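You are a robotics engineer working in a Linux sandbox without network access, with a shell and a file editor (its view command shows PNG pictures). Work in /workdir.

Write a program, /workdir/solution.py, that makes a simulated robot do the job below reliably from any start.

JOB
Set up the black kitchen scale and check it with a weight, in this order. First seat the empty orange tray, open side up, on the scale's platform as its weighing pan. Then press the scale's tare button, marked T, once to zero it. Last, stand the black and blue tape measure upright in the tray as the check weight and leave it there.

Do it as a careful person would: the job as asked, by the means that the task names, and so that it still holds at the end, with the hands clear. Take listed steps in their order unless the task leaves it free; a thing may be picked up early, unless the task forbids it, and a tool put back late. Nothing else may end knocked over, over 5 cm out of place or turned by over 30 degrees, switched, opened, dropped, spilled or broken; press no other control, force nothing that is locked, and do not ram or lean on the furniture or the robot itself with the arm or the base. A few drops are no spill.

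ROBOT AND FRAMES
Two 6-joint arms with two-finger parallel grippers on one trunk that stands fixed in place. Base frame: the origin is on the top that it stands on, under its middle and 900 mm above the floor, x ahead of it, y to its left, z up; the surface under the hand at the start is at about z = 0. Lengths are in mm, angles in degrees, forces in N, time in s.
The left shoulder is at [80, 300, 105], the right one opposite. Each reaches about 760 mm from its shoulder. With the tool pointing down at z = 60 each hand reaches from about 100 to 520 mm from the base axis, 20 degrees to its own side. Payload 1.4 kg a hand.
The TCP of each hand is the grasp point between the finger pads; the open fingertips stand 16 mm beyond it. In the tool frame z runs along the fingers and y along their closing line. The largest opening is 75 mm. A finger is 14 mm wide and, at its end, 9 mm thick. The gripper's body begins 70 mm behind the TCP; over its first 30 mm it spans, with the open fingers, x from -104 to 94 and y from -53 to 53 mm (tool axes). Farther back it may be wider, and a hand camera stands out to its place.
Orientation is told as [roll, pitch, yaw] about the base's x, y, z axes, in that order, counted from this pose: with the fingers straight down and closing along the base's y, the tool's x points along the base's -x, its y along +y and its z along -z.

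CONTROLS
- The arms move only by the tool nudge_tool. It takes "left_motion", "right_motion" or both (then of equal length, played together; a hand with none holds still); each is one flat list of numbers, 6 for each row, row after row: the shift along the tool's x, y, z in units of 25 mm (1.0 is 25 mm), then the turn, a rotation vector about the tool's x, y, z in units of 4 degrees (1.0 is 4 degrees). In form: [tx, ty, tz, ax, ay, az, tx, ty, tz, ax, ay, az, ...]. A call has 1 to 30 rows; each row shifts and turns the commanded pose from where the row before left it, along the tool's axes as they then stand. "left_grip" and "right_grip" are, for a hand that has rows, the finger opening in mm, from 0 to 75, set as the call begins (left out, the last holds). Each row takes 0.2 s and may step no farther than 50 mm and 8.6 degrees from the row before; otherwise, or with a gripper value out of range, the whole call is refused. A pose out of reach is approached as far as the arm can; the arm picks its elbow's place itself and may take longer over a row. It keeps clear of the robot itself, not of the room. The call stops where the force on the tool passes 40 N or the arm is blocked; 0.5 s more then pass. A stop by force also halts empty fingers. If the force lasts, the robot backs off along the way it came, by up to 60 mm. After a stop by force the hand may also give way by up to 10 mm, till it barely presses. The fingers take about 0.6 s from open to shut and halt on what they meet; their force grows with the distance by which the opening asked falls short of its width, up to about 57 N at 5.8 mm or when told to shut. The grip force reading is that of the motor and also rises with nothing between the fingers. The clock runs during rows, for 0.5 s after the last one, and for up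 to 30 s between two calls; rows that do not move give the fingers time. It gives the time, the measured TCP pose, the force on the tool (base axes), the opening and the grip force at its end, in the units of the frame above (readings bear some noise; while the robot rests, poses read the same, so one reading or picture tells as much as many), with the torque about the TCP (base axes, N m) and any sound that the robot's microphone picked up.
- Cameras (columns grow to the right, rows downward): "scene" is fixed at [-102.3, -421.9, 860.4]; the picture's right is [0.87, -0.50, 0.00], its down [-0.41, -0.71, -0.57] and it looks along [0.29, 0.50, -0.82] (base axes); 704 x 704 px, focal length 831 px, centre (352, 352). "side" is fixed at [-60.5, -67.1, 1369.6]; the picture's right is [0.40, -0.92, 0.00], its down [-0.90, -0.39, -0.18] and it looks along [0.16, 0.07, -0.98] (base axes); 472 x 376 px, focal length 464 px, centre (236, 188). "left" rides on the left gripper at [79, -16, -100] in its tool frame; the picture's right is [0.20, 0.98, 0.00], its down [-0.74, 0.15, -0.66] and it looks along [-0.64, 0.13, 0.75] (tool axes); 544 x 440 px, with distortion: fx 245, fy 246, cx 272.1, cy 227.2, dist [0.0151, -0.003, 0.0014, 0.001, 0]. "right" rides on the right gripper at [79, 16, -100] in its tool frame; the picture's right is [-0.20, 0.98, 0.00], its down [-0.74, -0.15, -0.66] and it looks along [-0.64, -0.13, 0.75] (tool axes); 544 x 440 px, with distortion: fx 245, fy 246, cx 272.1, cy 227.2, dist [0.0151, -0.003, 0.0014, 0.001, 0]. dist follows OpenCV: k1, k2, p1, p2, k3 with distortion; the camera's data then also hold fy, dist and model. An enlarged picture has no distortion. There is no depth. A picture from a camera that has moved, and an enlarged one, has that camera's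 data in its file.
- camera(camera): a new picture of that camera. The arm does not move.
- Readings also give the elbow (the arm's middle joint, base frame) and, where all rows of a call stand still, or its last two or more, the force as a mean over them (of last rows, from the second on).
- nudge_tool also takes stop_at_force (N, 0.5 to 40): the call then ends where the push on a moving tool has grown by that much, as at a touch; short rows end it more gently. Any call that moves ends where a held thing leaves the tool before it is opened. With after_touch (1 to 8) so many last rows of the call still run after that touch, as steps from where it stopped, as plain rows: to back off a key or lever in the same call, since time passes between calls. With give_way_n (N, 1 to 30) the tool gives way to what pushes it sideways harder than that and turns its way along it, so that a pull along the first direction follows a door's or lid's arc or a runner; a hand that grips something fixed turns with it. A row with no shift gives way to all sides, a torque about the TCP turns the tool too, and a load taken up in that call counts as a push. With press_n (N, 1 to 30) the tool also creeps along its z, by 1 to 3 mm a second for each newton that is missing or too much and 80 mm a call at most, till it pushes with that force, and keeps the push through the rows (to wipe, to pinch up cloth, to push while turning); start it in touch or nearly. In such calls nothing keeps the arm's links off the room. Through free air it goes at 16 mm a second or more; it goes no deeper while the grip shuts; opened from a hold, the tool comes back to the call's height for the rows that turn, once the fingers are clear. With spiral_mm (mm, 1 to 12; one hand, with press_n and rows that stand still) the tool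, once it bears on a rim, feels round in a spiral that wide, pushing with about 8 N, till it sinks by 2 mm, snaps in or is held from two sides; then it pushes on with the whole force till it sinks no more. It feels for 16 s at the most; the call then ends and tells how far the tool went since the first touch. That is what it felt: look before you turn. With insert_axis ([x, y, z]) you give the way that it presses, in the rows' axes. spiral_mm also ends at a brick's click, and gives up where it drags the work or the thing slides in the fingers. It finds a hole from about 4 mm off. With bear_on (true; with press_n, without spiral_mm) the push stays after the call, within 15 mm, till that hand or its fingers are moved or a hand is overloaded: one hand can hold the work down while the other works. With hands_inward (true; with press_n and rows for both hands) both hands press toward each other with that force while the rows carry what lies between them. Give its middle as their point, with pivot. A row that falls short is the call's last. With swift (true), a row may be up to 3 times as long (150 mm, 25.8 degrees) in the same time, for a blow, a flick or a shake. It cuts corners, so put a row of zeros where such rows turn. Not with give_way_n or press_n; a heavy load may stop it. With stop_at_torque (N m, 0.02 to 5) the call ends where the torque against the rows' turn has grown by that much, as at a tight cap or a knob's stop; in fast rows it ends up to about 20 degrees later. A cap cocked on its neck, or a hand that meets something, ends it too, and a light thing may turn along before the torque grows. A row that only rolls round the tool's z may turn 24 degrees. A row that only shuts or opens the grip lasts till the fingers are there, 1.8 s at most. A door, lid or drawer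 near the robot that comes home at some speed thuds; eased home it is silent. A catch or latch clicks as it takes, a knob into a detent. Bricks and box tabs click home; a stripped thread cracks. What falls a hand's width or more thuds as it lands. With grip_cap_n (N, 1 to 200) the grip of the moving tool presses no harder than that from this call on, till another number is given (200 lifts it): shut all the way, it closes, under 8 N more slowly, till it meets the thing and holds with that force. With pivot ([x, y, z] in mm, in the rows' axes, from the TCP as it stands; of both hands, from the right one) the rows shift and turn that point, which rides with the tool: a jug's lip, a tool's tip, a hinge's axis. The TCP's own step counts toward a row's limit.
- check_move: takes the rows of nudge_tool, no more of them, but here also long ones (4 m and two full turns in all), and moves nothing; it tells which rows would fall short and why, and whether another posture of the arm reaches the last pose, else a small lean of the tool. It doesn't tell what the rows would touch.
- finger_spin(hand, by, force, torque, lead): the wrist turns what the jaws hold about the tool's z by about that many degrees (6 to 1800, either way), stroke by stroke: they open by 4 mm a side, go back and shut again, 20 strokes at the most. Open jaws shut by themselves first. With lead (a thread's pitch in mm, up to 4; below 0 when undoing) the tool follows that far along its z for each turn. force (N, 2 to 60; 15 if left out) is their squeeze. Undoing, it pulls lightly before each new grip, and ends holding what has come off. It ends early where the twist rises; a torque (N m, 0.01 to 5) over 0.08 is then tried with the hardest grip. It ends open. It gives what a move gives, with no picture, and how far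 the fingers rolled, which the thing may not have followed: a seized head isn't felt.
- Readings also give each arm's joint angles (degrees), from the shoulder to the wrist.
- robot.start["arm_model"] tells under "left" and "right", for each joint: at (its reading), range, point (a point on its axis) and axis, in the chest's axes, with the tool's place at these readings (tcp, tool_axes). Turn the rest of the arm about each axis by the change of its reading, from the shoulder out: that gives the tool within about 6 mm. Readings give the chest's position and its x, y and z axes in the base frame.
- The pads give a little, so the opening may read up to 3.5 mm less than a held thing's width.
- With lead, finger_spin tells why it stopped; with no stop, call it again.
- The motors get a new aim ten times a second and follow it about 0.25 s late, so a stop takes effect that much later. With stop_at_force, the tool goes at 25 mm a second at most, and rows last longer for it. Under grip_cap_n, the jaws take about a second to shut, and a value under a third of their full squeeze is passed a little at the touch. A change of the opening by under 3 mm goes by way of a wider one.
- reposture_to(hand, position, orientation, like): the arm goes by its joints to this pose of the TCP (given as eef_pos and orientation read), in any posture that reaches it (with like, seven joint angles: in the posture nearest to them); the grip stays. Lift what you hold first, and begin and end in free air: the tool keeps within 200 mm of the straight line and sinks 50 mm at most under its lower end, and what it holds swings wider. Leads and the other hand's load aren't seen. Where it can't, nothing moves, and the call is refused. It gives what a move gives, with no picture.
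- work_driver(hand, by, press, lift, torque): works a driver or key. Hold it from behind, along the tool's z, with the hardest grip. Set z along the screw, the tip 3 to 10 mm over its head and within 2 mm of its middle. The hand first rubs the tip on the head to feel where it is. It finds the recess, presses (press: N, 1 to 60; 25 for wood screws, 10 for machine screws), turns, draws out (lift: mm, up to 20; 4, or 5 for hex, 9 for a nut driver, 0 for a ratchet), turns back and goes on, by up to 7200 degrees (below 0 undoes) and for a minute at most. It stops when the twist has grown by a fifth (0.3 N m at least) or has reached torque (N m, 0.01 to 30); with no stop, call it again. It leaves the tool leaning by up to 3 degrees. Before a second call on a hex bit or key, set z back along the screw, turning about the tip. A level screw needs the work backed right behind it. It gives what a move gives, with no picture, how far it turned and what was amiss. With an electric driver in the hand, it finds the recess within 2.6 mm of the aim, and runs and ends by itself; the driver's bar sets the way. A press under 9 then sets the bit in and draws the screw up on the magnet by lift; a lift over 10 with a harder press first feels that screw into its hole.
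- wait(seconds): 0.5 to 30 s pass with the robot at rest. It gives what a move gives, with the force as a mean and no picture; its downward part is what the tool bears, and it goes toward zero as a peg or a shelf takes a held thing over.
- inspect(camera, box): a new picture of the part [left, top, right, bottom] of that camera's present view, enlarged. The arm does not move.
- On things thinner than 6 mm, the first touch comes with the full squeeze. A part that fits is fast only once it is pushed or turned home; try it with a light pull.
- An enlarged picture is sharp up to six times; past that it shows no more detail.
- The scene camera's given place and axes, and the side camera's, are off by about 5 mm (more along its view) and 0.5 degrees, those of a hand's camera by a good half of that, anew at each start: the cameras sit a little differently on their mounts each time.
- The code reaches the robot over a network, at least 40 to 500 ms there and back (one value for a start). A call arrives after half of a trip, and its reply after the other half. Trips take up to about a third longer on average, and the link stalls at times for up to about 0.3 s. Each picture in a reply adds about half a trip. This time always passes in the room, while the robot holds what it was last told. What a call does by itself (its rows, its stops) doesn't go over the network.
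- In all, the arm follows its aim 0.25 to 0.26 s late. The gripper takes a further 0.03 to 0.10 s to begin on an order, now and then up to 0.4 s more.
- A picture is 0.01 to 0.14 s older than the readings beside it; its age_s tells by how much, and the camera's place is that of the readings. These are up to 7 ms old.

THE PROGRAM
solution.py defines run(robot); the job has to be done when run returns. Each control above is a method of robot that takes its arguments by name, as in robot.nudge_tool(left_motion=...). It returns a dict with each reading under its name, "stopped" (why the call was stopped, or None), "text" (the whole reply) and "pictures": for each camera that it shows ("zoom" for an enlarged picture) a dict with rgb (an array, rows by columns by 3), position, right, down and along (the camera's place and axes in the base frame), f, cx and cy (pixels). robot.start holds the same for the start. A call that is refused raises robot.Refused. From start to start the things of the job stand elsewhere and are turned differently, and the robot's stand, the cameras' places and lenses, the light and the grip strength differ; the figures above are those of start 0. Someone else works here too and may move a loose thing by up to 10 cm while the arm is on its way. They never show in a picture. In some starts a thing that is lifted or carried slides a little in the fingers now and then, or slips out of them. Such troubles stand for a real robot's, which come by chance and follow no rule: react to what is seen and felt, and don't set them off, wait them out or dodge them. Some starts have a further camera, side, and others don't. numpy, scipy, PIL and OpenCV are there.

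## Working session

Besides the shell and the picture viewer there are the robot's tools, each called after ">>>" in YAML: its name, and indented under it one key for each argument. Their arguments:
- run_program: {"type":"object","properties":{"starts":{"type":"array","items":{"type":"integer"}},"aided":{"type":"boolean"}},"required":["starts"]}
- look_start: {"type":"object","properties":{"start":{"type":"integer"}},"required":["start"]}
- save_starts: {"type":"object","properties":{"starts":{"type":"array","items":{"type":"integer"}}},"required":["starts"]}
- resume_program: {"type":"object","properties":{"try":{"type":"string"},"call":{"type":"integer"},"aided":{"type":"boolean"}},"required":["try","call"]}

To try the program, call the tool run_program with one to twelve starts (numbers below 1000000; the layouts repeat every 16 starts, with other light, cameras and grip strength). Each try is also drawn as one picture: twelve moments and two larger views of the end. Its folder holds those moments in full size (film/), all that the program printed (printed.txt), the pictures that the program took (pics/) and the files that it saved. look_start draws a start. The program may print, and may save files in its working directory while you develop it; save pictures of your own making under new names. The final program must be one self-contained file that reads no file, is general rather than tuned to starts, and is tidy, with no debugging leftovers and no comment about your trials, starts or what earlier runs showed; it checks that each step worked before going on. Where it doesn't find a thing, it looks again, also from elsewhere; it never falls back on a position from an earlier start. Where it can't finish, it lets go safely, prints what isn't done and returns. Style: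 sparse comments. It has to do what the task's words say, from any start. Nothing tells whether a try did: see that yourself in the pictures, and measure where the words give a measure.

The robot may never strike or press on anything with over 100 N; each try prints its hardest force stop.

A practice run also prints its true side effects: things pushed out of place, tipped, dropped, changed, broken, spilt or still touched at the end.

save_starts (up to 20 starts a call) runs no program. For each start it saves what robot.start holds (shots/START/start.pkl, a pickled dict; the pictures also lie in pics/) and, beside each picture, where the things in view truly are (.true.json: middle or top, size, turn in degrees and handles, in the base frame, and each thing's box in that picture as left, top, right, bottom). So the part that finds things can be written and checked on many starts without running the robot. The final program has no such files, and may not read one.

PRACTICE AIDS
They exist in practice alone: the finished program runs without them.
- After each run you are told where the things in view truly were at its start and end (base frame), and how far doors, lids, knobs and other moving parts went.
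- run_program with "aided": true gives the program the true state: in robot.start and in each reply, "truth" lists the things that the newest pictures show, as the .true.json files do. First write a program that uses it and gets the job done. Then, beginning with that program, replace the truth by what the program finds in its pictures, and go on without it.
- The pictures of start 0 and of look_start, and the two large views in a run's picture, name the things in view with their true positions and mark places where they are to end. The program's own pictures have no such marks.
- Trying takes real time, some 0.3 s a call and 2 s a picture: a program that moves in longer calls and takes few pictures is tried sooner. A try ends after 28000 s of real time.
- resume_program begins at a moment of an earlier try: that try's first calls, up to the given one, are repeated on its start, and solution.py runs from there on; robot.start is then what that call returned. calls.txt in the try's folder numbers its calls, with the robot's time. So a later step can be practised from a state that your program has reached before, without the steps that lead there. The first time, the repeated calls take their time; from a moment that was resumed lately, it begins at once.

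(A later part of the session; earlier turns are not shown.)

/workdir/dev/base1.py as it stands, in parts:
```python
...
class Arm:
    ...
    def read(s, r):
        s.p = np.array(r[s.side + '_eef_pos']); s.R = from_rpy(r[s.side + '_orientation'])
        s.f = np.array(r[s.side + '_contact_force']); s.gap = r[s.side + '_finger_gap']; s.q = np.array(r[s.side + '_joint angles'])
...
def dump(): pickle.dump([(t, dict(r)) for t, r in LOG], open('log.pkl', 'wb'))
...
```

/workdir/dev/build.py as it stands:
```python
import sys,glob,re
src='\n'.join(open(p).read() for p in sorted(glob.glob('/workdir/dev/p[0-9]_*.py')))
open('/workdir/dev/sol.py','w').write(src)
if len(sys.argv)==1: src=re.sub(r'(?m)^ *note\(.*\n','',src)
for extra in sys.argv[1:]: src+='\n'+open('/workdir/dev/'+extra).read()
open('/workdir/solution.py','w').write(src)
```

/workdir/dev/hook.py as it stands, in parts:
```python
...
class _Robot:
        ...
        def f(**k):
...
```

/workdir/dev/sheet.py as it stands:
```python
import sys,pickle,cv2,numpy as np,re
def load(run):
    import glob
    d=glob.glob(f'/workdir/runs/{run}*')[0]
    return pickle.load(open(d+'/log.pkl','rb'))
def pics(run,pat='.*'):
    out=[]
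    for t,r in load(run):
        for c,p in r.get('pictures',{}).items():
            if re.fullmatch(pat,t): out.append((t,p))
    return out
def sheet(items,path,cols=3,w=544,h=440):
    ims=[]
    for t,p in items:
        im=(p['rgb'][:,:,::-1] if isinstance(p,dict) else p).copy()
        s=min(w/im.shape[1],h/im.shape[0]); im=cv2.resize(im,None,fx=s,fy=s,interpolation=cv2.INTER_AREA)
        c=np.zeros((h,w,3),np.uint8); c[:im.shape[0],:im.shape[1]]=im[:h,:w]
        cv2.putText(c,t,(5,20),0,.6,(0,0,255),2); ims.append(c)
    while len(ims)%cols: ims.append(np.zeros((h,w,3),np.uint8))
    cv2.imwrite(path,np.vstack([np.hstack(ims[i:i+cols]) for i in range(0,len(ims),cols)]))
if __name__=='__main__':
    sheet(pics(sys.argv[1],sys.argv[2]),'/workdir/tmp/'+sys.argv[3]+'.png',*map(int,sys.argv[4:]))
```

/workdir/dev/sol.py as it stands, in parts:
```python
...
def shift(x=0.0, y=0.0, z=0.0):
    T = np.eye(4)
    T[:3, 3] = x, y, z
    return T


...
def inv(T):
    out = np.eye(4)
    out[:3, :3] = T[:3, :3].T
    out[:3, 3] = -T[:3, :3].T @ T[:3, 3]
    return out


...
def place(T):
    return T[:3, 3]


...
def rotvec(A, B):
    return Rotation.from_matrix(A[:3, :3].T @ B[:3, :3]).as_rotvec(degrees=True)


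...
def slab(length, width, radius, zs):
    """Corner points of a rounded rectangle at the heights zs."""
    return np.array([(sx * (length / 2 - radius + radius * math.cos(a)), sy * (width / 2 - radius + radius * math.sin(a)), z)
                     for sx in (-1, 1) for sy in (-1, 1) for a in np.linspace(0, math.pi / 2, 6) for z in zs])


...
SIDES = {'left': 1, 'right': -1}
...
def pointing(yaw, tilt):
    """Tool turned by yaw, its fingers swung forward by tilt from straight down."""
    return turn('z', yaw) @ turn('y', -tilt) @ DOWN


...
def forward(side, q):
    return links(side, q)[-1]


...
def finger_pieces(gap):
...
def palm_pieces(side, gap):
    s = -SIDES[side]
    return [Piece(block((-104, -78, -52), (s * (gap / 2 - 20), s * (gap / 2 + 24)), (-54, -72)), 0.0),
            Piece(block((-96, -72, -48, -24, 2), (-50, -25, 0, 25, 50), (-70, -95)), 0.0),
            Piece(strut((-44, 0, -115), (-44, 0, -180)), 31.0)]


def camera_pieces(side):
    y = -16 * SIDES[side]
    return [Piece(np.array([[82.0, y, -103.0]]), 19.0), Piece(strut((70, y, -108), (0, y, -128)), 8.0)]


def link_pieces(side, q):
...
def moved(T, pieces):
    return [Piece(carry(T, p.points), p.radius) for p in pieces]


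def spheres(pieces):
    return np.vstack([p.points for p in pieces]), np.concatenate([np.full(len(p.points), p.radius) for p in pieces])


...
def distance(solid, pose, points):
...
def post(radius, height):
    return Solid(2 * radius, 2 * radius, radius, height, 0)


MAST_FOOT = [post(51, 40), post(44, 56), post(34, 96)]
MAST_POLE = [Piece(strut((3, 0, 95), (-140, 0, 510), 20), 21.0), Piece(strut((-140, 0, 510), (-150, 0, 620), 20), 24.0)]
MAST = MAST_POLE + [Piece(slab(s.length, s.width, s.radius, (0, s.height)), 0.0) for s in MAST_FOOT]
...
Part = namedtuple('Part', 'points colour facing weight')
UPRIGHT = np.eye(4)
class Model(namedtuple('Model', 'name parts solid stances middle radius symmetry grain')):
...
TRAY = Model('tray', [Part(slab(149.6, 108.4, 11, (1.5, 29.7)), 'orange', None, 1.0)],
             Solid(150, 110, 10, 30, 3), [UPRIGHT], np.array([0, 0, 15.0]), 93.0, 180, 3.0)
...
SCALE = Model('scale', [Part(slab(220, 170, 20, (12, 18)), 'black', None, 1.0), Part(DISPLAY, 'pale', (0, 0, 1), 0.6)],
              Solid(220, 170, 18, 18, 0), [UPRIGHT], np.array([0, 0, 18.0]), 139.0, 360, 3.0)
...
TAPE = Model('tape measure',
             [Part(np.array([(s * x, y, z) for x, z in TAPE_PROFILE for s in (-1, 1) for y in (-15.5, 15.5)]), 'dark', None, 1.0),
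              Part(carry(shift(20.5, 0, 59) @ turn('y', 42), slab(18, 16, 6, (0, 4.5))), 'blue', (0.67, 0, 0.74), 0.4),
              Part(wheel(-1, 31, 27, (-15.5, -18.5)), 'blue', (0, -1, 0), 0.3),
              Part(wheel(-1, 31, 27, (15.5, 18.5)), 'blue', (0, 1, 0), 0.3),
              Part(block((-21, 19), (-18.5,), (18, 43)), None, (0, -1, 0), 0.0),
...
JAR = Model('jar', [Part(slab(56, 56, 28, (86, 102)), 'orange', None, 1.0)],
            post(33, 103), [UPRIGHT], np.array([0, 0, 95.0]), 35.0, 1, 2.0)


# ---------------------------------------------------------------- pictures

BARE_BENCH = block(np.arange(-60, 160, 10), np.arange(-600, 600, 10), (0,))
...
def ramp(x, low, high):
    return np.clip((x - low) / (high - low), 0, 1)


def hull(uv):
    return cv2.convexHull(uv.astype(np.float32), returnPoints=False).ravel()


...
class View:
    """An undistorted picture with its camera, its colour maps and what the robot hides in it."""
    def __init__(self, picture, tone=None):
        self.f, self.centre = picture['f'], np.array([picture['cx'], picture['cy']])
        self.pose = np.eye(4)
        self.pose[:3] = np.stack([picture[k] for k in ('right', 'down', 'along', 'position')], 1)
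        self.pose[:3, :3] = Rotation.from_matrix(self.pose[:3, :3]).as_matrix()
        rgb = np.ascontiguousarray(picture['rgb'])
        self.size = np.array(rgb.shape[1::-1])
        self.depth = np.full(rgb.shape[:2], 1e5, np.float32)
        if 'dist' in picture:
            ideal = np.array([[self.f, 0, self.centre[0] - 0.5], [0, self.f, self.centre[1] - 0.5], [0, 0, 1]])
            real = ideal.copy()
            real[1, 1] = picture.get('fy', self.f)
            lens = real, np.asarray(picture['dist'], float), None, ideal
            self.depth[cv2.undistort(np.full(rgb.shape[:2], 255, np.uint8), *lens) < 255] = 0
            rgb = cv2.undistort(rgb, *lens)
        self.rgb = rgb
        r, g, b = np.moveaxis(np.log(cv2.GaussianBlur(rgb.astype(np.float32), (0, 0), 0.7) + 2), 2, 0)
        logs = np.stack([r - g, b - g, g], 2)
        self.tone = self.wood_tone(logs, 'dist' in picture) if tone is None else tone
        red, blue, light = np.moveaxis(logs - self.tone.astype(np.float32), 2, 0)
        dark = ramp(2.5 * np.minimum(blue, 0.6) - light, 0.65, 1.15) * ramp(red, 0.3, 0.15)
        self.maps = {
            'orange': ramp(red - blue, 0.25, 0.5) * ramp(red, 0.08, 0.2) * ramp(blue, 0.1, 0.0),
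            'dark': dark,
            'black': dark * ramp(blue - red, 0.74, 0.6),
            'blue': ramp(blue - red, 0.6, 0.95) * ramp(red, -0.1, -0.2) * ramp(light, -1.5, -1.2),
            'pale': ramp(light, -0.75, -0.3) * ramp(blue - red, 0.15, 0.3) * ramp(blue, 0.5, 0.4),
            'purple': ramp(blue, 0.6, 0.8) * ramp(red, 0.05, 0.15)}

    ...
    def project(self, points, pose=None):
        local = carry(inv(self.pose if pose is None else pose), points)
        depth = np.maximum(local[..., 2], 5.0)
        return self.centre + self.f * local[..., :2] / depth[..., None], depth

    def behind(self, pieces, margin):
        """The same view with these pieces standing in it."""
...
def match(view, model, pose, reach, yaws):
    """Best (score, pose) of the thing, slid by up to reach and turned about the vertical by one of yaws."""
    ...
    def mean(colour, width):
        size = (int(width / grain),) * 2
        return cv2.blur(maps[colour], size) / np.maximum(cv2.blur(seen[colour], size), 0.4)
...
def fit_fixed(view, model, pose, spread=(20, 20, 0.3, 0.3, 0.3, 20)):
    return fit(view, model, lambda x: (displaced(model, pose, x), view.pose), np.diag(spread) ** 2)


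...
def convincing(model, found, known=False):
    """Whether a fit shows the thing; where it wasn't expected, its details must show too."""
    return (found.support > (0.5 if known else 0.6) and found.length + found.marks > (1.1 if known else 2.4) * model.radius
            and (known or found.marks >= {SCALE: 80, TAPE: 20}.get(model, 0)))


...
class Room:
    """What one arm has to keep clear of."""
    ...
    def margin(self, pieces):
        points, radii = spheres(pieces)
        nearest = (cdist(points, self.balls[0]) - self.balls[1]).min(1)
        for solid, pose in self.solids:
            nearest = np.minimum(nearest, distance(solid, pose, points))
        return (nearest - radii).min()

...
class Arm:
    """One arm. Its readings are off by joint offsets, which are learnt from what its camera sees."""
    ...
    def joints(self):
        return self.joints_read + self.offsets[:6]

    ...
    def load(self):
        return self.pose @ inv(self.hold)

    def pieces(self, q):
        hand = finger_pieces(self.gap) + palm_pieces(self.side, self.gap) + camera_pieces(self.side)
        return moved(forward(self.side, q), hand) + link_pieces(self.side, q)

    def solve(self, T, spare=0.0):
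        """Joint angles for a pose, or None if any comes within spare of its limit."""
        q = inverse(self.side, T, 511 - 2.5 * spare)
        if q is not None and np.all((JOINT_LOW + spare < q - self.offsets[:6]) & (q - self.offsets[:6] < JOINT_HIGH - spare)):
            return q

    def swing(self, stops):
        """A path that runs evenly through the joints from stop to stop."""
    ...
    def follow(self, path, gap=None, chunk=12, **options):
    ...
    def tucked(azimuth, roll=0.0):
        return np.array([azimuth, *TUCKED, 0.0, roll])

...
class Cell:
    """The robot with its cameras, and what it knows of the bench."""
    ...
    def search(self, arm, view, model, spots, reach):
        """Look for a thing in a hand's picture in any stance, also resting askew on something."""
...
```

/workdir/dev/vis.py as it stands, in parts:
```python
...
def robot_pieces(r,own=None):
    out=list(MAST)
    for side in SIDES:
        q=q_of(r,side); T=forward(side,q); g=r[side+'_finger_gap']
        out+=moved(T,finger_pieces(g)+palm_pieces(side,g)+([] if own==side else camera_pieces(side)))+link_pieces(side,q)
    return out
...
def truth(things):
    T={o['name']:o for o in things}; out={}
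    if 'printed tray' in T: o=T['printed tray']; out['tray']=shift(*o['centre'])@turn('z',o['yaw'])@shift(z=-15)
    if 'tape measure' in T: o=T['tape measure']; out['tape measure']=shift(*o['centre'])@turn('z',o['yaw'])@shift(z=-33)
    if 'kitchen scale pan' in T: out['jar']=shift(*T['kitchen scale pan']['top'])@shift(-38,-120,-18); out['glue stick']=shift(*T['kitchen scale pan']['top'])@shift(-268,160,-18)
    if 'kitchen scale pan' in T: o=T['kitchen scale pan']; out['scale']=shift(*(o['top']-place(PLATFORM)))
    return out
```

```bash
cd /workdir/dev && cat exp1.py | head -40; cat > exp2.py <<'EOF'

def _run(robot):
    cell = Cell(robot)
    for arm in cell.arms:
        arm.follow(arm.swing([arm.joints, arm.tucked(arm.joints[0]), arm.parking]), chunk=25)
    rng = np.random.default_rng(1)
    out = []
    for arm in cell.arms:
        s = SIDES[arm.side]
        home = shift(170, 20 * s, 200) @ pointing(-60 * s, 0)
        arm.follow(arm.swing([arm.joints, arm.tucked(-70 * s), arm.solve(home)]))
        room = Room(arm, {})
        n = 0
        while n < 130:
            T = shift(rng.uniform(30, 120), rng.uniform(-90, 90), rng.uniform(25, 60)) @ pointing(rng.uniform(-180, 180), rng.uniform(-40, 45))
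            q = arm.solve(T, 6)
            if q is None: continue
            c = room.margin(arm.pieces(q)[:7] + link_pieces(arm.side, q)[1:])
            if not -8 < c < 32: continue
            up = T @ shift(z=-60)
            up[0, 3] += 70
            if arm.solve(up, 4) is None: continue
            path = arm.swing([arm.joints, arm.solve(up)])
            path = [path[int(i)] for i in np.linspace(0, len(path) - 1, 5)[1:]] + [q]
            poses = [forward(arm.side, p) for p in [arm.joints_read] + path]
            rows = [np.r_[place(inv(p) @ m) / 25, rotvec(p, m) / 4] for p, m in zip(poses, poses[1:])]
            try:
                r = robot.check_move(**{f'{arm.side}_motion': [float(v) for v in np.ravel(rows)]})
            except robot.Refused as e:
                r = {'text': 'REFUSED ' + str(e)}
            if n < 2: print(list(r), r['text'][:400])
            out.append((arm.side, q, c, r['text'])); n += 1
        arm.follow(arm.swing([arm.joints, arm.tucked(-70 * s), arm.parking]))
    pickle.dump(out, open('oracle.pkl', 'wb'))
EOF
python3 build.py hook.py exp2.py
```

```text
def _run(robot):
    cell = Cell(robot)
    for arm in cell.arms:
        arm.follow(arm.swing([arm.joints, arm.tucked(arm.joints[0]), arm.parking]), chunk=25)
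    cell.survey((JAR, GLUE_STICK, SCALE, TRAY, TAPE))
    best=max(((ease(arm,Room(arm,cell.poses,TAPE),cell.poses[TAPE]@shift(z=27)@pointing(yaw,5),OPEN)[0],yaw,i) for i,arm in enumerate(cell.arms) for yaw in (90,270)))
    note(best); arm=cell.arms[best[2]]; P=pointing(best[1],5)
    arm.travel(arm.solve(cell.poses[TAPE]@shift(z=120)@P),OPEN); cell.look(arm,TAPE)
    arm.go(cell.poses[TAPE]@shift(z=90)@P); cell.look(arm,TAPE); arm.settle(cell.poses[TAPE]@shift(z=90)@P,1)
    for z in (70,56,42,28):
        try: arm.go(cell.poses[TAPE]@shift(z=z)@P,6,stop_at_force=14)
        except Setback as e: note(str(e))
        arm.nudge(np.zeros((8,6)),0,grip_cap_n=8); note('z',z,place(inv(cell.poses[TAPE])@arm.pose),'gap',arm.gap); arm.view(); arm.grip(OPEN); cell.look(arm,TAPE)
```

>>> run_program:
  starts: [27]
  aided: true

```text
start 27: the program ran to its end; ended at 7 s after 2 calls; force stops 0; side effects: none; picture: runs/012_start27/film.png
truly, at the start (base frame, mm): printed tray middle [240.0, 159.0, 15.0], turned 0.0 degrees; kitchen scale pan top [498.0, 120.0, 18.0], turned -90.0 degrees; kitchen scale tare button middle [394.0, 65.0, 19.0], slid to -0.0 (shut 0.0, open 2.0); tape measure middle [83.0, -7.0, 33.0], turned -84.0 degrees; dryer heat dial middle [432.0, 350.0, 57.0], turned to 0.0 degrees (shut 0.0, open 180.0); failed print middle [370.0, 353.0, 9.0], turned -90.0 degrees; scorched coaster middle [350.0, 265.0, 3.0], turned -82.0 degrees; cleaning cloth middle [298.0, -272.0, 1.0]; sponge middle [510.0, 248.0, 16.0]; glue stick cap middle [230.0, 280.0, 79.0], turned -90.0 degrees; glass cleaner bottle middle [480.0, -320.0, 112.0], turned 110.0 degrees; glue stick middle [230.0, 280.0, 39.0], turned -90.0 degrees; dryer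 start button middle [435.0, 480.0, 53.0], slid to -0.0 (shut 0.0, open 2.0); glass cleaner bottle trigger middle [490.0, -349.0, 180.0], turned to -0.0 degrees (shut 0.0, open 20.0); spool dryer middle [559.0, 410.0, 46.0], turned -90.0 degrees; printed cube middle [270.0, -135.0, 10.0], turned 95.0 degrees
truly, at the end (base frame, mm): printed tray middle [240.0, 159.0, 15.0], turned 0.0 degrees; kitchen scale pan top [498.0, 120.0, 18.0], turned -90.0 degrees; kitchen scale tare button middle [394.0, 65.0, 19.0], slid to -0.0 (shut 0.0, open 2.0); tape measure middle [83.0, -7.0, 33.0], turned -84.0 degrees; pair of laser goggles middle [299.0, 464.0, 25.0], turned -86.0 degrees; glue stick cap middle [230.0, 280.0, 79.0], turned -90.0 degrees; clip lever middle [201.0, 337.0, 10.0], turned to -0.0 degrees (shut 0.0, open 35.0); binder clip middle [201.0, 334.0, 5.0], turned 10.0 degrees; glue stick middle [230.0, 280.0, 39.0], turned -90.0 degrees; failed print middle [370.0, 353.0, 9.0], turned -90.0 degrees; dryer start button middle [435.0, 480.0, 53.0], slid to -0.0 (shut 0.0, open 2.0); clip lever middle [387.0, 549.0, 10.0], turned to -0.0 degrees (shut 0.0, open 35.0); dryer heat dial middle [432.0, 350.0, 57.0], turned to 0.0 degrees (shut 0.0, open 180.0); binder clip middle [384.0, 547.0, 5.0], turned -60.0 degrees; engraver mains cord middle [322.0, 661.0, 21.0]; scorched coaster middle [350.0, 265.0, 3.0], turned -82.0 degrees
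truly, parts that move: kitchen scale tare button slides from 0 (shut) to 2 (open) mm: -0 at the start, -0 to -0 on the way, -0 at the end; dryer heat dial turns from 0 (shut) to 180 (open) degrees: 0 at the start, 0 to 0 on the way, 0 at the end; dryer start button slides from 0 (shut) to 2 (open) mm: -0 at the start, -0 to -0 on the way, -0 at the end; glass cleaner bottle trigger turns from 0 (shut) to 20 (open) degrees: -0 at the start, -0 to -0 on the way, -0 at the end; clip lever turns from 0 (shut) to 35 (open) degrees: -0 at the start, -0 to -0 on the way, -0 at the end; clip lever turns from 0 (shut) to 35 (open) degrees: -0 at the start, -0 to -0 on the way, -0 at the end; clip lever turns from 0 (shut) to 35 (open) degrees: -0 at the start, -0 to -0 on the way, -0 at the end
rm.follow(arm.swing([arm.joints, arm.tucked(-70 * s), arm.solve(home)]))
               ~~~~~~~~~^^^^^^^^^^^^^^^^^^^^^^^^^^^^^^^^^^^^^^^^^^^^^^^^^^^^
  File "solution.py", line 642, in swing
    poses = [forward(self.side, q) for q in np.linspace(a, b, 7)]
                                            ~~~~~~~~~~~^^^^^^^^^
    delta = np.subtract(stop, start, dtype=type(dt))
TypeError: unsupported operand type(s) for -: 'NoneType' and 'float'
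```

```bash
cd /workdir/dev && sed -i 's/arm.follow(arm.swing(\[arm.joints, arm.tucked(-70 \* s), arm.solve(home)\]))/arm.follow(arm.swing([arm.joints, arm.tucked(-50 * s)]))/; s/arm.tucked(-70 \* s), arm.parking/arm.parking/' exp2.py && python3 build.py hook.py exp2.py && python3 - <<'EOF'
from sol import *
for side in SIDES:
    print(place(forward(side,Arm.tucked(-50*SIDES[side]))))
EOF
```

```text
[193.63274474 140.74269637 208.44474197]
[ 193.63274474 -140.74269637  208.44474197]
```

>>> run_program:
  starts: [27]
  aided: true

```text
start 27: the program ran to its end; ended at 108 s after 270 calls; force stops 0; side effects: none; picture: runs/013_start27/film.png
truly, at the start (base frame, mm): printed tray middle [240.0, 159.0, 15.0], turned 0.0 degrees; kitchen scale pan top [498.0, 120.0, 18.0], turned -90.0 degrees; kitchen scale tare button middle [394.0, 65.0, 19.0], slid to -0.0 (shut 0.0, open 2.0); tape measure middle [83.0, -7.0, 33.0], turned -84.0 degrees; dryer heat dial middle [432.0, 350.0, 57.0], turned to 0.0 degrees (shut 0.0, open 180.0); failed print middle [370.0, 353.0, 9.0], turned -90.0 degrees; scorched coaster middle [350.0, 265.0, 3.0], turned -82.0 degrees; cleaning cloth middle [298.0, -272.0, 1.0]; sponge middle [510.0, 248.0, 16.0]; glue stick cap middle [230.0, 280.0, 79.0], turned -90.0 degrees; glass cleaner bottle middle [480.0, -320.0, 112.0], turned 110.0 degrees; glue stick middle [230.0, 280.0, 39.0], turned -90.0 degrees; dryer start button middle [435.0, 480.0, 53.0], slid to -0.0 (shut 0.0, open 2.0); glass cleaner bottle trigger middle [490.0, -349.0, 180.0], turned to -0.0 degrees (shut 0.0, open 20.0); spool dryer middle [559.0, 410.0, 46.0], turned -90.0 degrees; printed cube middle [270.0, -135.0, 10.0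], turned 95.0 degrees
truly, at the end (base frame, mm): printed tray middle [240.0, 159.0, 15.0], turned 0.0 degrees; kitchen scale pan top [498.0, 120.0, 18.0], turned -90.0 degrees; kitchen scale tare button middle [394.0, 65.0, 19.0], slid to -0.0 (shut 0.0, open 2.0); tape measure middle [83.0, -7.0, 33.0], turned -84.0 degrees; pair of laser goggles middle [299.0, 464.0, 25.0], turned -86.0 degrees; glue stick cap middle [230.0, 280.0, 79.0], turned -90.0 degrees; clip lever middle [201.0, 337.0, 10.0], turned to -0.0 degrees (shut 0.0, open 35.0); binder clip middle [201.0, 334.0, 5.0], turned 10.0 degrees; glue stick middle [230.0, 280.0, 39.0], turned -90.0 degrees; failed print middle [370.0, 353.0, 9.0], turned -90.0 degrees; dryer start button middle [435.0, 480.0, 53.0], slid to -0.0 (shut 0.0, open 2.0); clip lever middle [387.0, 549.0, 10.0], turned to -0.0 degrees (shut 0.0, open 35.0); dryer heat dial middle [432.0, 350.0, 57.0], turned to 0.0 degrees (shut 0.0, open 180.0); binder clip middle [384.0, 547.0, 5.0], turned -60.0 degrees; engraver mains cord middle [322.0, 661.0, 21.0]; cleaning cloth middle [298.0, -272.0, 1.0]
truly, parts that move: kitchen scale tare button slides from 0 (shut) to 2 (open) mm: -0 at the start, -0 to -0 on the way, -0 at the end; dryer heat dial turns from 0 (shut) to 180 (open) degrees: 0 at the start, 0 to 0 on the way, 0 at the end; dryer start button slides from 0 (shut) to 2 (open) mm: -0 at the start, -0 to -0 on the way, -0 at the end; glass cleaner bottle trigger turns from 0 (shut) to 20 (open) degrees: -0 at the start, -0 to -0 on the way, -0 at the end; clip lever turns from 0 (shut) to 35 (open) degrees: -0 at the start, -0 to -0 on the way, -0 at the end; clip lever turns from 0 (shut) to 35 (open) degrees: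 -0 at the start, -0 to -0 on the way, -0 at the end; clip lever turns from 0 (shut) to 35 (open) degrees: -0 at the start, -0 to -0 on the way, -0 at the end
['stopped', 'text', 'every row is in reach', 'truth', 'pictures'] every row is in reach
['stopped', 'text', 'left hand would fall short', 'truth', 'pictures'] left hand would fall short: row 5 (row 5: the arm would meet the robot's body; short by 6.0 mm and 0.0 degrees; no clear posture reaches the last pose from here; it does with the tool turned by [6.0, 9.0, -10.0] degrees about the base axes)
['stopped', 'text', 'right hand would fall short', 'truth', 'pictures'] right hand would fall short: row 5 (row 5: the arm would meet the robot's body; short by 7.0 mm and 0.0 degrees; no clear posture reaches the last pose from here; it does with the tool turned by [15.0, -2.0, 2.0] degrees about the base axes)
['stopped', 'text', 'right hand would fall short', 'truth', 'pictures'] right hand would fall short: row 5 (row 5: the arm would meet the robot's body; short by 19.0 mm and 0.0 degrees; no clear posture reaches the last pose from here)
```

```bash
cd /workdir/dev && cat > t_oracle.py <<'EOF'
from sol import *
import pickle,re
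np.set_printoptions(precision=0,suppress=True,linewidth=200)
O=pickle.load(open('../runs/013_start27/oracle.pkl','rb'))
def parts(side,q):
    T=forward(side,q); out={}
    groups={'fing':moved(T,finger_pieces(75)),'palm':moved(T,palm_pieces(side,75)),'cam':moved(T,camera_pieces(side)),'link':link_pieces(side,q)[1:]}
    for n,p in groups.items():
        pts,r=spheres(p)
        out[n+'-foot']=min((distance(s,UPRIGHT,pts)-r).min() for s in MAST_FOOT)
        b=spheres(MAST_POLE); out[n+'-pole']=((cdist(pts,b[0])-b[1]).min(1)-r).min()
    return out
rows=[]
for side,q,c,t in O:
    ok='every row' in t
    p=parts(side,q); k=min(p,key=p.get)
    m=re.search(r'row (\d+): (.*?); short by ([\d.]+)',t)
    rows.append((c,ok,k,m.groups() if m else '',p))
for lo in range(-8,32,4):
    s=[r for r in rows if lo<=r[0]<lo+4]
    print(lo,len(s),'ok',sum(r[1] for r in s),'blocked:',[ (r[2],r[3][0],r[3][2]) for r in s if not r[1]][:12] if lo>=4 else '', 'free:',[r[2] for r in s if r[1]] if lo<8 else '')
print(set(r[3][1] for r in rows if r[3]))
EOF
python3 t_oracle.py
```

```text
-8 39 ok 5 blocked:  free: ['palm-pole', 'cam-pole', 'cam-foot', 'cam-foot', 'palm-pole']
-4 47 ok 13 blocked:  free: ['cam-pole', 'palm-pole', 'palm-pole', 'cam-pole', 'cam-pole', 'cam-foot', 'cam-foot', 'cam-foot', 'palm-pole', 'cam-pole', 'cam-pole', 'cam-pole', 'cam-pole']
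0 32 ok 12 blocked:  free: ['fing-foot', 'fing-foot', 'fing-foot', 'fing-foot', 'cam-pole', 'palm-pole', 'cam-foot', 'cam-foot', 'cam-pole', 'cam-foot', 'cam-foot', 'cam-pole']
4 35 ok 20 blocked: [('fing-foot', '5', '8.0'), ('fing-foot', '4', '24.0'), ('fing-foot', '5', '6.0'), ('cam-foot', '4', '40.0'), ('palm-pole', '5', '7.0'), ('fing-foot', '5', '13.0'), ('link-pole', '4', '53.0'), ('fing-foot', '4', '5.0'), ('fing-foot', '5', '7.0'), ('link-pole', '5', '7.0'), ('palm-pole', '5', '4.0'), ('fing-foot', '5', '4.0')] free: ['fing-foot', 'fing-foot', 'fing-foot', 'fing-foot', 'fing-foot', 'palm-foot', 'fing-foot', 'fing-foot', 'palm-pole', 'fing-foot', 'palm-pole', 'palm-pole', 'cam-pole', 'fing-foot', 'palm-pole', 'palm-pole', 'fing-foot', 'cam-foot', 'fing-foot', 'fing-foot']
8 21 ok 19 blocked: [('palm-pole', '5', '7.0'), ('fing-foot', '5', '6.0')] free: 
12 21 ok 21 blocked: [] free: 
16 27 ok 25 blocked: [('palm-pole', '4', '4.0'), ('fing-foot', '4', '22.0')] free: 
20 15 ok 15 blocked: [] free: 
24 12 ok 12 blocked: [] free: 
28 11 ok 11 blocked: [] free: 
{"the arm would meet the robot's body"}
```

```bash
cd /workdir/dev && cat vis.py | head -50; cat > t_mast.py <<'EOF'
import sol
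from vis import *
ims=[]
for i in (0,3,7,11,12,17,22,27):
    s=pickle.load(open(f'../shots/{i}/start.pkl','rb'))
    for cam in ('scene','side'):
        v=View(s['pictures'][cam]); uv,d=v.project(np.array([0,0,30.])); r=int(130*v.f/d); k=160/r
        M=np.array([[k,0,160-k*(uv[0]-.5)],[0,k,160-k*(uv[1]-.5)]])
        im=cv2.warpAffine(v.rgb,M,(320,320),flags=cv2.INTER_CUBIC)[:,:,::-1].copy()
        p=(v.project(slab(100,100,50,(0,40)))[0]-uv)*k+160
        cv2.polylines(im,[p[hull(p)].astype(np.int32)],True,(0,255,0),1)
        ims.append(im)
cv2.imwrite('../tmp/a.png',np.vstack([np.hstack(ims[j:j+4]) for j in range(0,16,4)]))
EOF
python3 t_mast.py
```

```text
import pickle,json,glob,sys,time
from sol import *
import sheet as S
np.set_printoptions(precision=1,suppress=True,linewidth=200)
def q_of(r,side):
    a=r[side+'_joint angles']; s=SIDES[side]
    return np.array([-s*a[0],a[1],a[3],a[4],s*(a[5]-90),s*a[6]])
def robot_pieces(r,own=None):
    out=list(MAST)
    for side in SIDES:
        q=q_of(r,side); T=forward(side,q); g=r[side+'_finger_gap']
        out+=moved(T,finger_pieces(g)+palm_pieces(side,g)+([] if own==side else camera_pieces(side)))+link_pieces(side,q)
    return out
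def draw(view,items,cam=None,mask=True):
    im=view.rgb[:,:,::-1].copy()
    if mask:
        cs,_=cv2.findContours((view.depth<1e4).astype(np.uint8),cv2.RETR_LIST,cv2.CHAIN_APPROX_NONE); cv2.drawContours(im,cs,-1,(255,0,255),1)
    for model,pose in items:
        for p in model.parts:
            uv,_=view.project(carry(pose,p.points),cam); cv2.polylines(im,[np.round((uv[hull(uv)]-.5)*8).astype(np.int32)],True,(0,255,0) if p.facing is None else (0,255,255),1,cv2.LINE_AA,3)
    return im
def truth(things):
    T={o['name']:o for o in things}; out={}
    if 'printed tray' in T: o=T['printed tray']; out['tray']=shift(*o['centre'])@turn('z',o['yaw'])@shift(z=-15)
    if 'tape measure' in T: o=T['tape measure']; out['tape measure']=shift(*o['centre'])@turn('z',o['yaw'])@shift(z=-33)
    if 'kitchen scale pan' in T: out['jar']=shift(*T['kitchen scale pan']['top'])@shift(-38,-120,-18); out['glue stick']=shift(*T['kitchen scale pan']['top'])@shift(-268,160,-18)
    if 'kitchen scale pan' in T: o=T['kitchen scale pan']; out['scale']=shift(*(o['top']-place(PLATFORM)))
    return out
```

View /workdir/tmp/a.png

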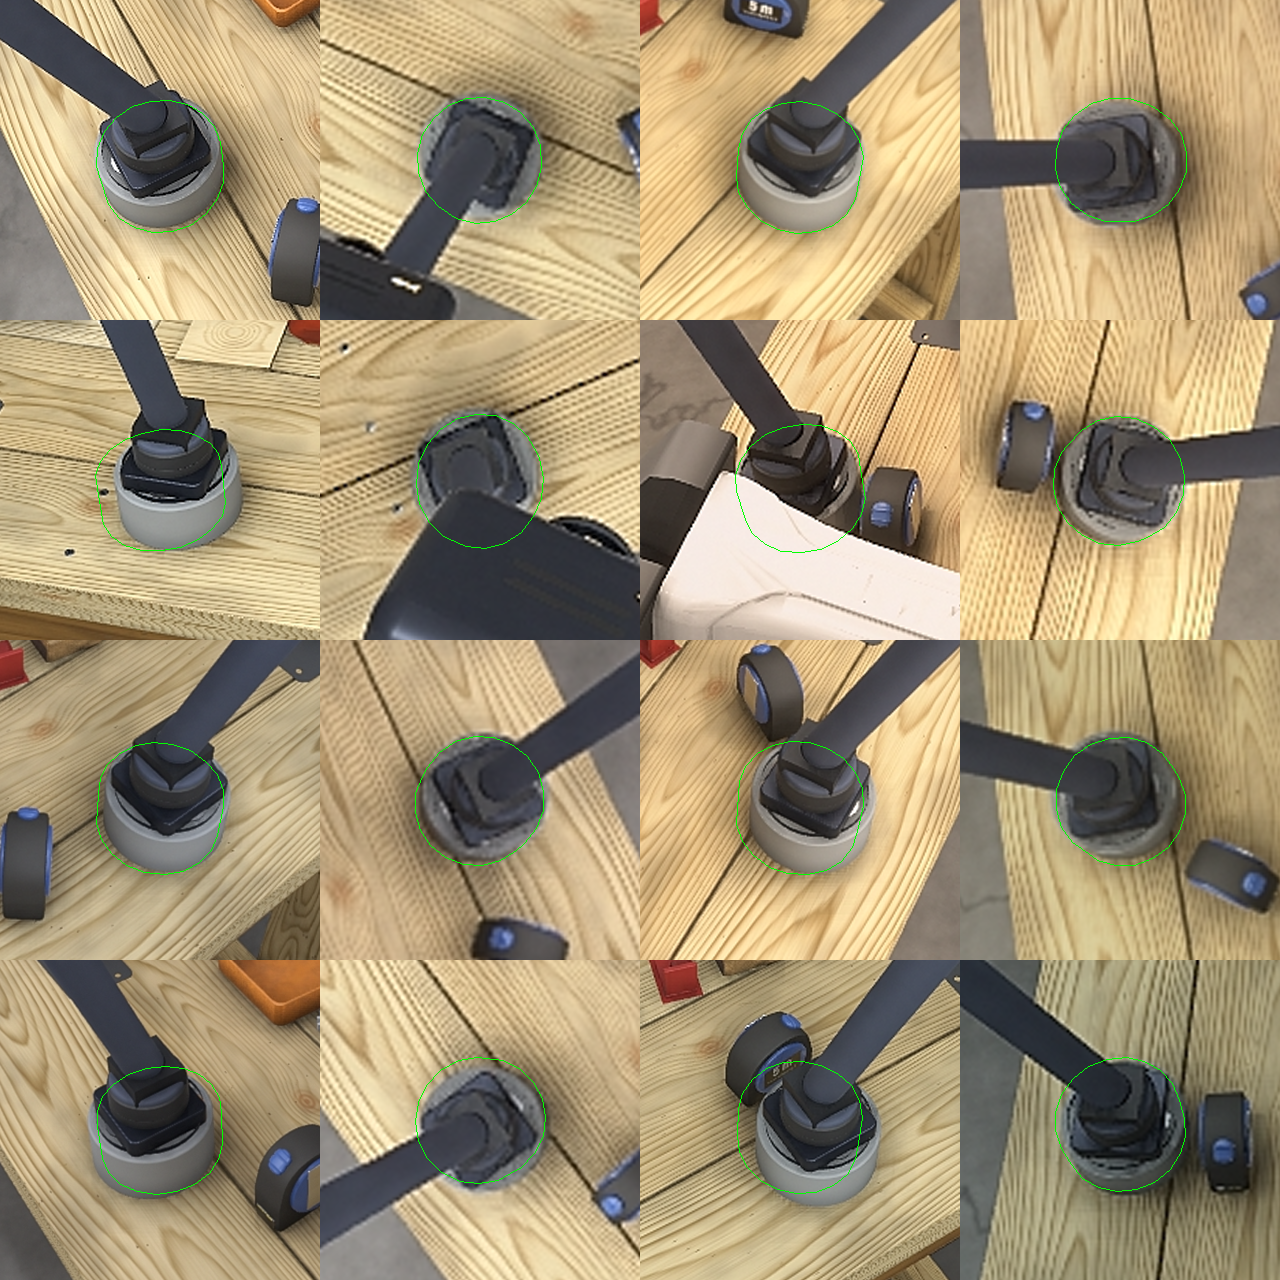

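```bash
cd /workdir/dev && cat t_scene.py; python3 - <<'EOF'
import re
s=open('p2_vision.py').read()
s=s.replace("""            post(33, 103), [UPRIGHT], np.array([0, 0, 95.0]), 35.0, 1, 2.0)
""","""            post(33, 103), [UPRIGHT], np.array([0, 0, 95.0]), 35.0, 1, 2.0)

# The ring round the foot of the robot's mast marks the origin.
RING = Model('ring', [Part(slab(99, 99, 49.5, (0, 40)), 'grey', None, 1.0)], MAST_FOOT[0], [UPRIGHT], np.array([0, 0, 20.0]), 50.0, 1, 2.0)
""")
s=s.replace("""            'dark': dark,
""","""            'grey': ramp(blue - red, 0.12, 0.3),
            'dark': dark,
""")
open('p2_vision.py','w').write(s)
EOF
python3 build.py hook.py; cat > t_mast.py <<'EOF'
import sol
from vis import *
ims=[];E={'scene':[],'side':[]}
for i in range(32):
    s=pickle.load(open(f'../shots/{i}/start.pkl','rb')); tr=truth(json.load(open(f'../shots/{i}/pics/000_side.true.json'))['things'])
    for cam in ('scene','side'):
        v0=View(s['pictures'][cam]); v=v0.behind(robot_pieces(s)[len(MAST):]+MAST_POLE,4)
        sc,p=match(v,RING,UPRIGHT,26,[0]); f=fit_fixed(v,RING,p)
        line=f'{i} {cam} {sc:.2f} {place(f.pose)[:2]} sup {f.support:.2f} len {f.length:.0f} {convincing(RING,f)}'
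        v=v0.behind(robot_pieces(s),4)
        for m in (TAPE,TRAY,SCALE):
            if m.name in tr:
                g=fit_fixed(v,m,match(v,m,tr[m.name],30,[0])[1])
                if convincing(m,g):
                    e=place(g.pose)[:2]-place(tr[m.name])[:2]; line+=f' | {m.name[:4]} {e} {e-place(f.pose)[:2]}'
                    if convincing(RING,f,True): E[cam].append((m.name,e,e-place(f.pose)[:2]))
        if not convincing(RING,f): print(line)
for cam in E:
    for m in (TAPE,TRAY,SCALE):
        a=np.array([np.r_[e[1],e[2]] for e in E[cam] if e[0]==m.name])
        if len(a): print(cam,m.name,len(a),'mean',a.mean(0),'rms',np.sqrt((a**2).mean(0)),'max',abs(a).max(0))
EOF
python3 t_mast.py
```

```text
from vis import *
cam=sys.argv[1]; ims=[]
for i in range(int(sys.argv[2]),int(sys.argv[3])):
    s=pickle.load(open(f'../shots/{i}/start.pkl','rb')); tr=truth(json.load(open(f'../shots/{i}/pics/000_side.true.json'))['things'])
    t0=time.time(); v=View(s['pictures'][cam]).behind(robot_pieces(s),4); items=[]; line=f'{i:2d}'
    for m in [eval(a) for a in sys.argv[4:]] or (SCALE,TRAY,TAPE):
        c=sorted([match(v,m,shift(*sp),45,range(0,m.symmetry,12)) for sp in likely_spots(v,m)],key=lambda a:-a[0])
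        if not c: line+=' | none'; continue
        f=fit_fixed(v,m,c[0][1]); items.append((m,f.pose))
        dy=(heading(f.pose)-heading(tr[m.name])+m.symmetry/2)%m.symmetry-m.symmetry/2
        line+=f" | {c[0][0]:.2f} ({c[1][0] if len(c)>1 else 0:.2f}) sup {f.support:.2f} len {f.length:3.0f} d {place(f.pose)[0]-place(tr[m.name])[0]:4.0f} {place(f.pose)[1]-place(tr[m.name])[1]:4.0f} {dy:5.1f}"
    print(line,f'{time.time()-t0:.1f}s',end='\n' if len(sys.argv)!=5 or i%2 else ' '); ims.append((str(i),draw(v,items)))
pickle.dump(ims,open('/workdir/tmp/ims.pkl','wb'))
11 scene 0.34 [-4.4 -0.8] sup 0.90 len 47 False | tray [ 0.2 -3.8] [ 4.6 -3. ] | scal [-2.3 -2.7] [ 2.1 -2. ]
25 scene 0.45 [-1.1 -7.1] sup 0.80 len 52 False | tape [  1.9 -10.6] [ 3.  -3.5] | tray [  2.  -14.8] [ 3.  -7.7] | scal [ -3.4 -16.5] [-2.3 -9.4]
scene tape measure 24 mean [-1.6 -0.8  1.1 -0.4] rms [6.3 8.4 1.7 1.7] max [15.1 22.   3.7  3.9]
scene tray 29 mean [-1.7 -0.9  1.5  0.5] rms [7.5 8.7 2.7 1.6] max [18.3 18.7  5.3  3.2]
scene scale 26 mean [-4.9 -1.3 -1.4 -0.6] rms [10.1  8.6  3.7  3.2] max [25.2 18.4  8.7  7. ]
side tape measure 28 mean [ 0.8 -0.6  1.8 -0.9] rms [3.4 4.8 2.4 1.8] max [7.7 9.5 5.4 3.8]
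side tray 32 mean [2.1 0.6 3.1 0.3] rms [4.  4.3 3.5 1.8] max [9.1 9.1 5.7 3.9]
side scale 32 mean [-1.2  0.4 -0.3  0.2] rms [4.1 4.5 1.9 2.3] max [9.8 9.7 4.9 5.4]
```

```bash
cd /workdir/runs && sed -n '/plan.*tape/,$p' 011_start20/notes.txt | cut -c1-200 | head -40; echo; sed -n '/plan.*tape/,$p' 011_start28/notes.txt | cut -c1-200 | head -40
```

```text
[51] plan right tape measure 29.69 hold [ 0.  0. 42.] yaw 180 tilt 30 gap 68.0 seat [0. 0. 3.] -60 0
[57]    true ed tray [450, 72, 33] -90 0 ale pan [448, 70, 18] -90  measure [26, -139, 33] -18 1
[57] hand right tape measure 3.15 sup 0.87 len 137/57 at [  20.6 -137.7    0. ] yaw -18.7 lean 0.1
[59]    true ed tray [450, 72, 33] -90 0 ale pan [448, 70, 18] -90  measure [26, -139, 33] -18 1
[59] hand right tape measure 0.49 sup 0.87 len 139/58 at [  20.4 -136.7    0. ] yaw -18.2 lean 0.1
[62] gripped 31.40 [-1.5  0.2 42. ]
[68]    true ed tray [450, 72, 33] -90 0 ale pan [448, 70, 18] -90  measure [455, 69, 93] -149 1
[68] hand right tray 0.21 sup 1.00 len 324/0 at [451.3  68.9  18. ] yaw -90.8 lean 0.0
[73] set down [ 1.9  1.7 -1.6] [2.7, 3.7, 5.3]
[77]    true ed tray [452, 73, 33] -90 0 ale pan [448, 70, 18] -90  measure [457, 71, 55] -149 1
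[77] hand right scale 0.49 sup 0.95 len 456/168 at [432.7  67.6  -0.1] yaw -0.1 lean 0.1
[77] hand right tray 0.85 sup 1.00 len 355/0 at [451.6  70.2  18.1] yaw -90.5 lean 0.1
[77] hand right tape measure 0.27 sup 0.88 len 186/153 at [463.7  67.2  21. ] yaw -150.8 lean 0.1
[77] hand right jar 1.42 sup 0.93 len 87/0 at [419.4 -57.3  -0.1] yaw 3.7 lean 0.1
[77] state ['the tape measure does not stand in the tray'] [2.9 2.6 0.1]
[77] plan right tape measure 20.91 hold [ 0.  0. 52.] yaw 180 tilt 35 gap 54.0 seat [0. 0. 3.] -75 0
[79]    true ed tray [452, 73, 33] -90 0 ale pan [448, 70, 18] -90  measure [457, 71, 55] -149 1
[79] hand right tape measure 0.62 sup 0.91 len 155/60 at [461.3  66.7  21. ] yaw -150.6 lean 0.0
[79] hand right jar 4.28 sup 0.99 len 113/0 at [414.  -57.   -0.1] yaw 3.7 lean 0.0
[82]    true ed tray [452, 73, 33] -90 0 ale pan [448, 70, 18] -90  measure [457, 71, 55] -149 1
[82] hand right tape measure 0.20 sup 0.76 len 162/58 at [460.   66.7  21. ] yaw -150.4 lean 0.0
[82] hand right jar 2.34 sup 1.00 len 57/0 at [410.  -56.1  -0.1] yaw 3.8 lean 0.0
[85] gripped 31.70 [ 0.5 -0.1 51.6]
[88]    true ed tray [453, 71, 33] -90 0 ale pan [448, 70, 18] -90  measure [449, 71, 94] -164 1
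[88] hand right tray 0.42 sup 1.00 len 285/0 at [451.9  69.2  18. ] yaw -90.5 lean 0.1
[92] set down [1.9 1.6 0.9] [3.5, 2.9, 2.2]
[96]    true ed tray [455, 73, 33] -90 0 ale pan [448, 70, 18] -90  measure [453, 73, 55] -164 1
[96] hand right scale 1.11 sup 0.95 len 454/168 at [434.2  66.4  -0.1] yaw -0.4 lean 0.1
[96] hand right tray 1.43 sup 0.99 len 329/0 at [455.   69.3  18.1] yaw -90.3 lean 0.1
[96] hand right tape measure 0.12 sup 0.80 len 121/57 at [459.7  68.7  21. ] yaw -164.9 lean 0.1
[96] hand right jar 1.04 sup 1.00 len 101/0 at [410.2 -53.4  -0. ] yaw 3.8 lean 0.1
[96] state [] [4.8 3.1 0.1]

[51] plan left tape measure 34.64 hold [ 0.  0. 42.] yaw 0 tilt 25 gap 68.0 seat [0. 0. 3.] 75 0
[54]    true ed tray [501, 122, 33] -90 0 ale pan [498, 120, 18] -90  measure [25, 124, 33] -41 1
[54] hand left tape measure 4.68 sup 0.46 len 104/0 at [ 15.9 117.5   0.1] yaw -42.4 lean 0.0
[54] search left tape measure 1.40 sup 0.48 len 107/0 at [ 14.  116.6   0.1] yaw -41.8 lean 0.0
[54] search left tape measure 0.37 sup 0.38 len 127/0 at [ 14.5 230.5  17. ] yaw 91.4 lean 90.0
[54] search left tape measure 0.39 sup 0.37 len 127/0 at [ 14.6 230.6  17. ] yaw -88.9 lean 90.0
[54] search left tape measure 5.49 sup 0.94 len 188/0 at [ 11.8 118.7  16. ] yaw -41.3 lean 15.7
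[54] search left tape measure 5.74 sup 0.56 len 154/0 at [ 19.5 229.8  17.8] yaw 89.4 lean 109.5
[54] search left tape measure 5.54 sup 0.49 len 140/0 at [ 18.1 230.1  20.7] yaw -90.5 lean 111.0
[54] SETBACK the tape measure is not where it was
[55]    true ed tray [501, 122, 33] -90 0 ale pan [498, 120, 18] -90  measure [25, 124, 33] -41 1
[56]    true ed tray [501, 122, 33] -90 0 ale pan [498, 120, 18] -90  measure [25, 124, 33] -41 1
[56] fixed scene tape measure 0.67 sup 0.93 len 72/0 at [ 20.1 151.2  -0. ] yaw -33.6 lean 0.0
[57]    true ed tray [501, 122, 33] -90 0 ale pan [498, 120, 18] -90  measure [25, 124, 33] -41 1
[57] fixed scene tape measure 0.53 sup 0.41 len 48/15 at [ 10.8 111.2  17. ] yaw 129.6 lean 90.0
[58]    true ed tray [501, 122, 33] -90 0 ale pan [498, 120, 18] -90  measure [25, 124, 33] -41 1
[58] fixed scene tape measure 0.51 sup 0.35 len 21/36 at [  14.8 -385.4   17. ] yaw 73.6 lean 90.0
[59]    true ed tray [501, 122, 33] -90 0 ale pan [498, 120, 18] -90  measure [25, 124, 33] -41 1
[60]    true ed tray [501, 122, 33] -90 0 ale pan [498, 120, 18] -90  measure [25, 124, 33] -41 1
[60] fixed side tape measure 0.80 sup 0.95 len 96/57 at [ 30.4 122.9  -0. ] yaw -42.5 lean 0.0
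[60] state ['the tape measure does not stand in the tray'] [3.6 1.3 0.1]
[60] plan left tape measure 23.58 hold [ 0.  0. 52.] yaw 180 tilt -10 gap 54.0 seat [0. 0. 3.] 135 0
[64]    true ed tray [501, 122, 33] -90 0 ale pan [498, 120, 18] -90  measure [25, 124, 33] -41 1
[64] hand left tape measure 5.36 sup 0.99 len 146/58 at [ 15.5 119.9   0.1] yaw -41.6 lean 0.1
[66]    true ed tray [501, 122, 33] -90 0 ale pan [498, 120, 18] -90  measure [25, 124, 33] -41 1
[66] hand left tape measure 1.21 sup 0.80 len 146/58 at [ 15.2 120.7   0.1] yaw -41.1 lean 0.1
[68] gripped 31.80 [ 0.5 -0.3 51.5]
[72] ! None ['left hand out of reach, approached as far as the arm can: row 1 (row 1: joint 6 at its end (1 is at the shoulder); short by 27.0 mm and 2.0 degrees)']
[74]    true ed tray [501, 122, 33] -90 0 ale pan [498, 120, 18] -90  measure [504, 105, 92] 43 1
[74] hand left tray 2.25 sup 1.00 len 386/0 at [494.9 124.6  18.1] yaw -90.6 lean 0.1
[77] set down [1.5 0.6 5.3] [5.6, -2.8, 1.5]
[82]    true ed tray [501, 122, 33] -90 0 ale pan [498, 120, 18] -90  measure [504, 123, 55] 46 1
[82] hand left scale 1.65 sup 0.93 len 422/176 at [474.8 119.8  -0.1] yaw -0.5 lean 0.2
[82] hand left tray 0.59 sup 0.97 len 310/0 at [494.9 122.9  18. ] yaw -90.3 lean 0.1
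[82] hand left tape measure 0.33 sup 0.89 len 183/89 at [503.4 124.   21. ] yaw 45.2 lean 0.1
[82] hand left jar 2.44 sup 1.00 len 195/0 at [459.6  -2.8  -0.1] yaw 5.1 lean 0.1
[82] state [] [4.1 3.2 0.1]
```

```bash
cd /workdir/dev && cat fits.py && python3 fits.py 011_start28 'fit_05[4-6].*tape' 3 426 345
```

```text
import sys,glob,cv2,os,re
import sheet as S
d=glob.glob(f'/workdir/runs/{sys.argv[1]}*')[0]
fs=[f for f in sorted(glob.glob(d+'/fit_*.jpg')) if re.search(sys.argv[2],os.path.basename(f))]
a=list(map(int,sys.argv[3:])) or [4,400,324]
S.sheet([(os.path.basename(f)[4:-4],cv2.imread(f)) for f in fs],'/workdir/tmp/a.png',*a)
```

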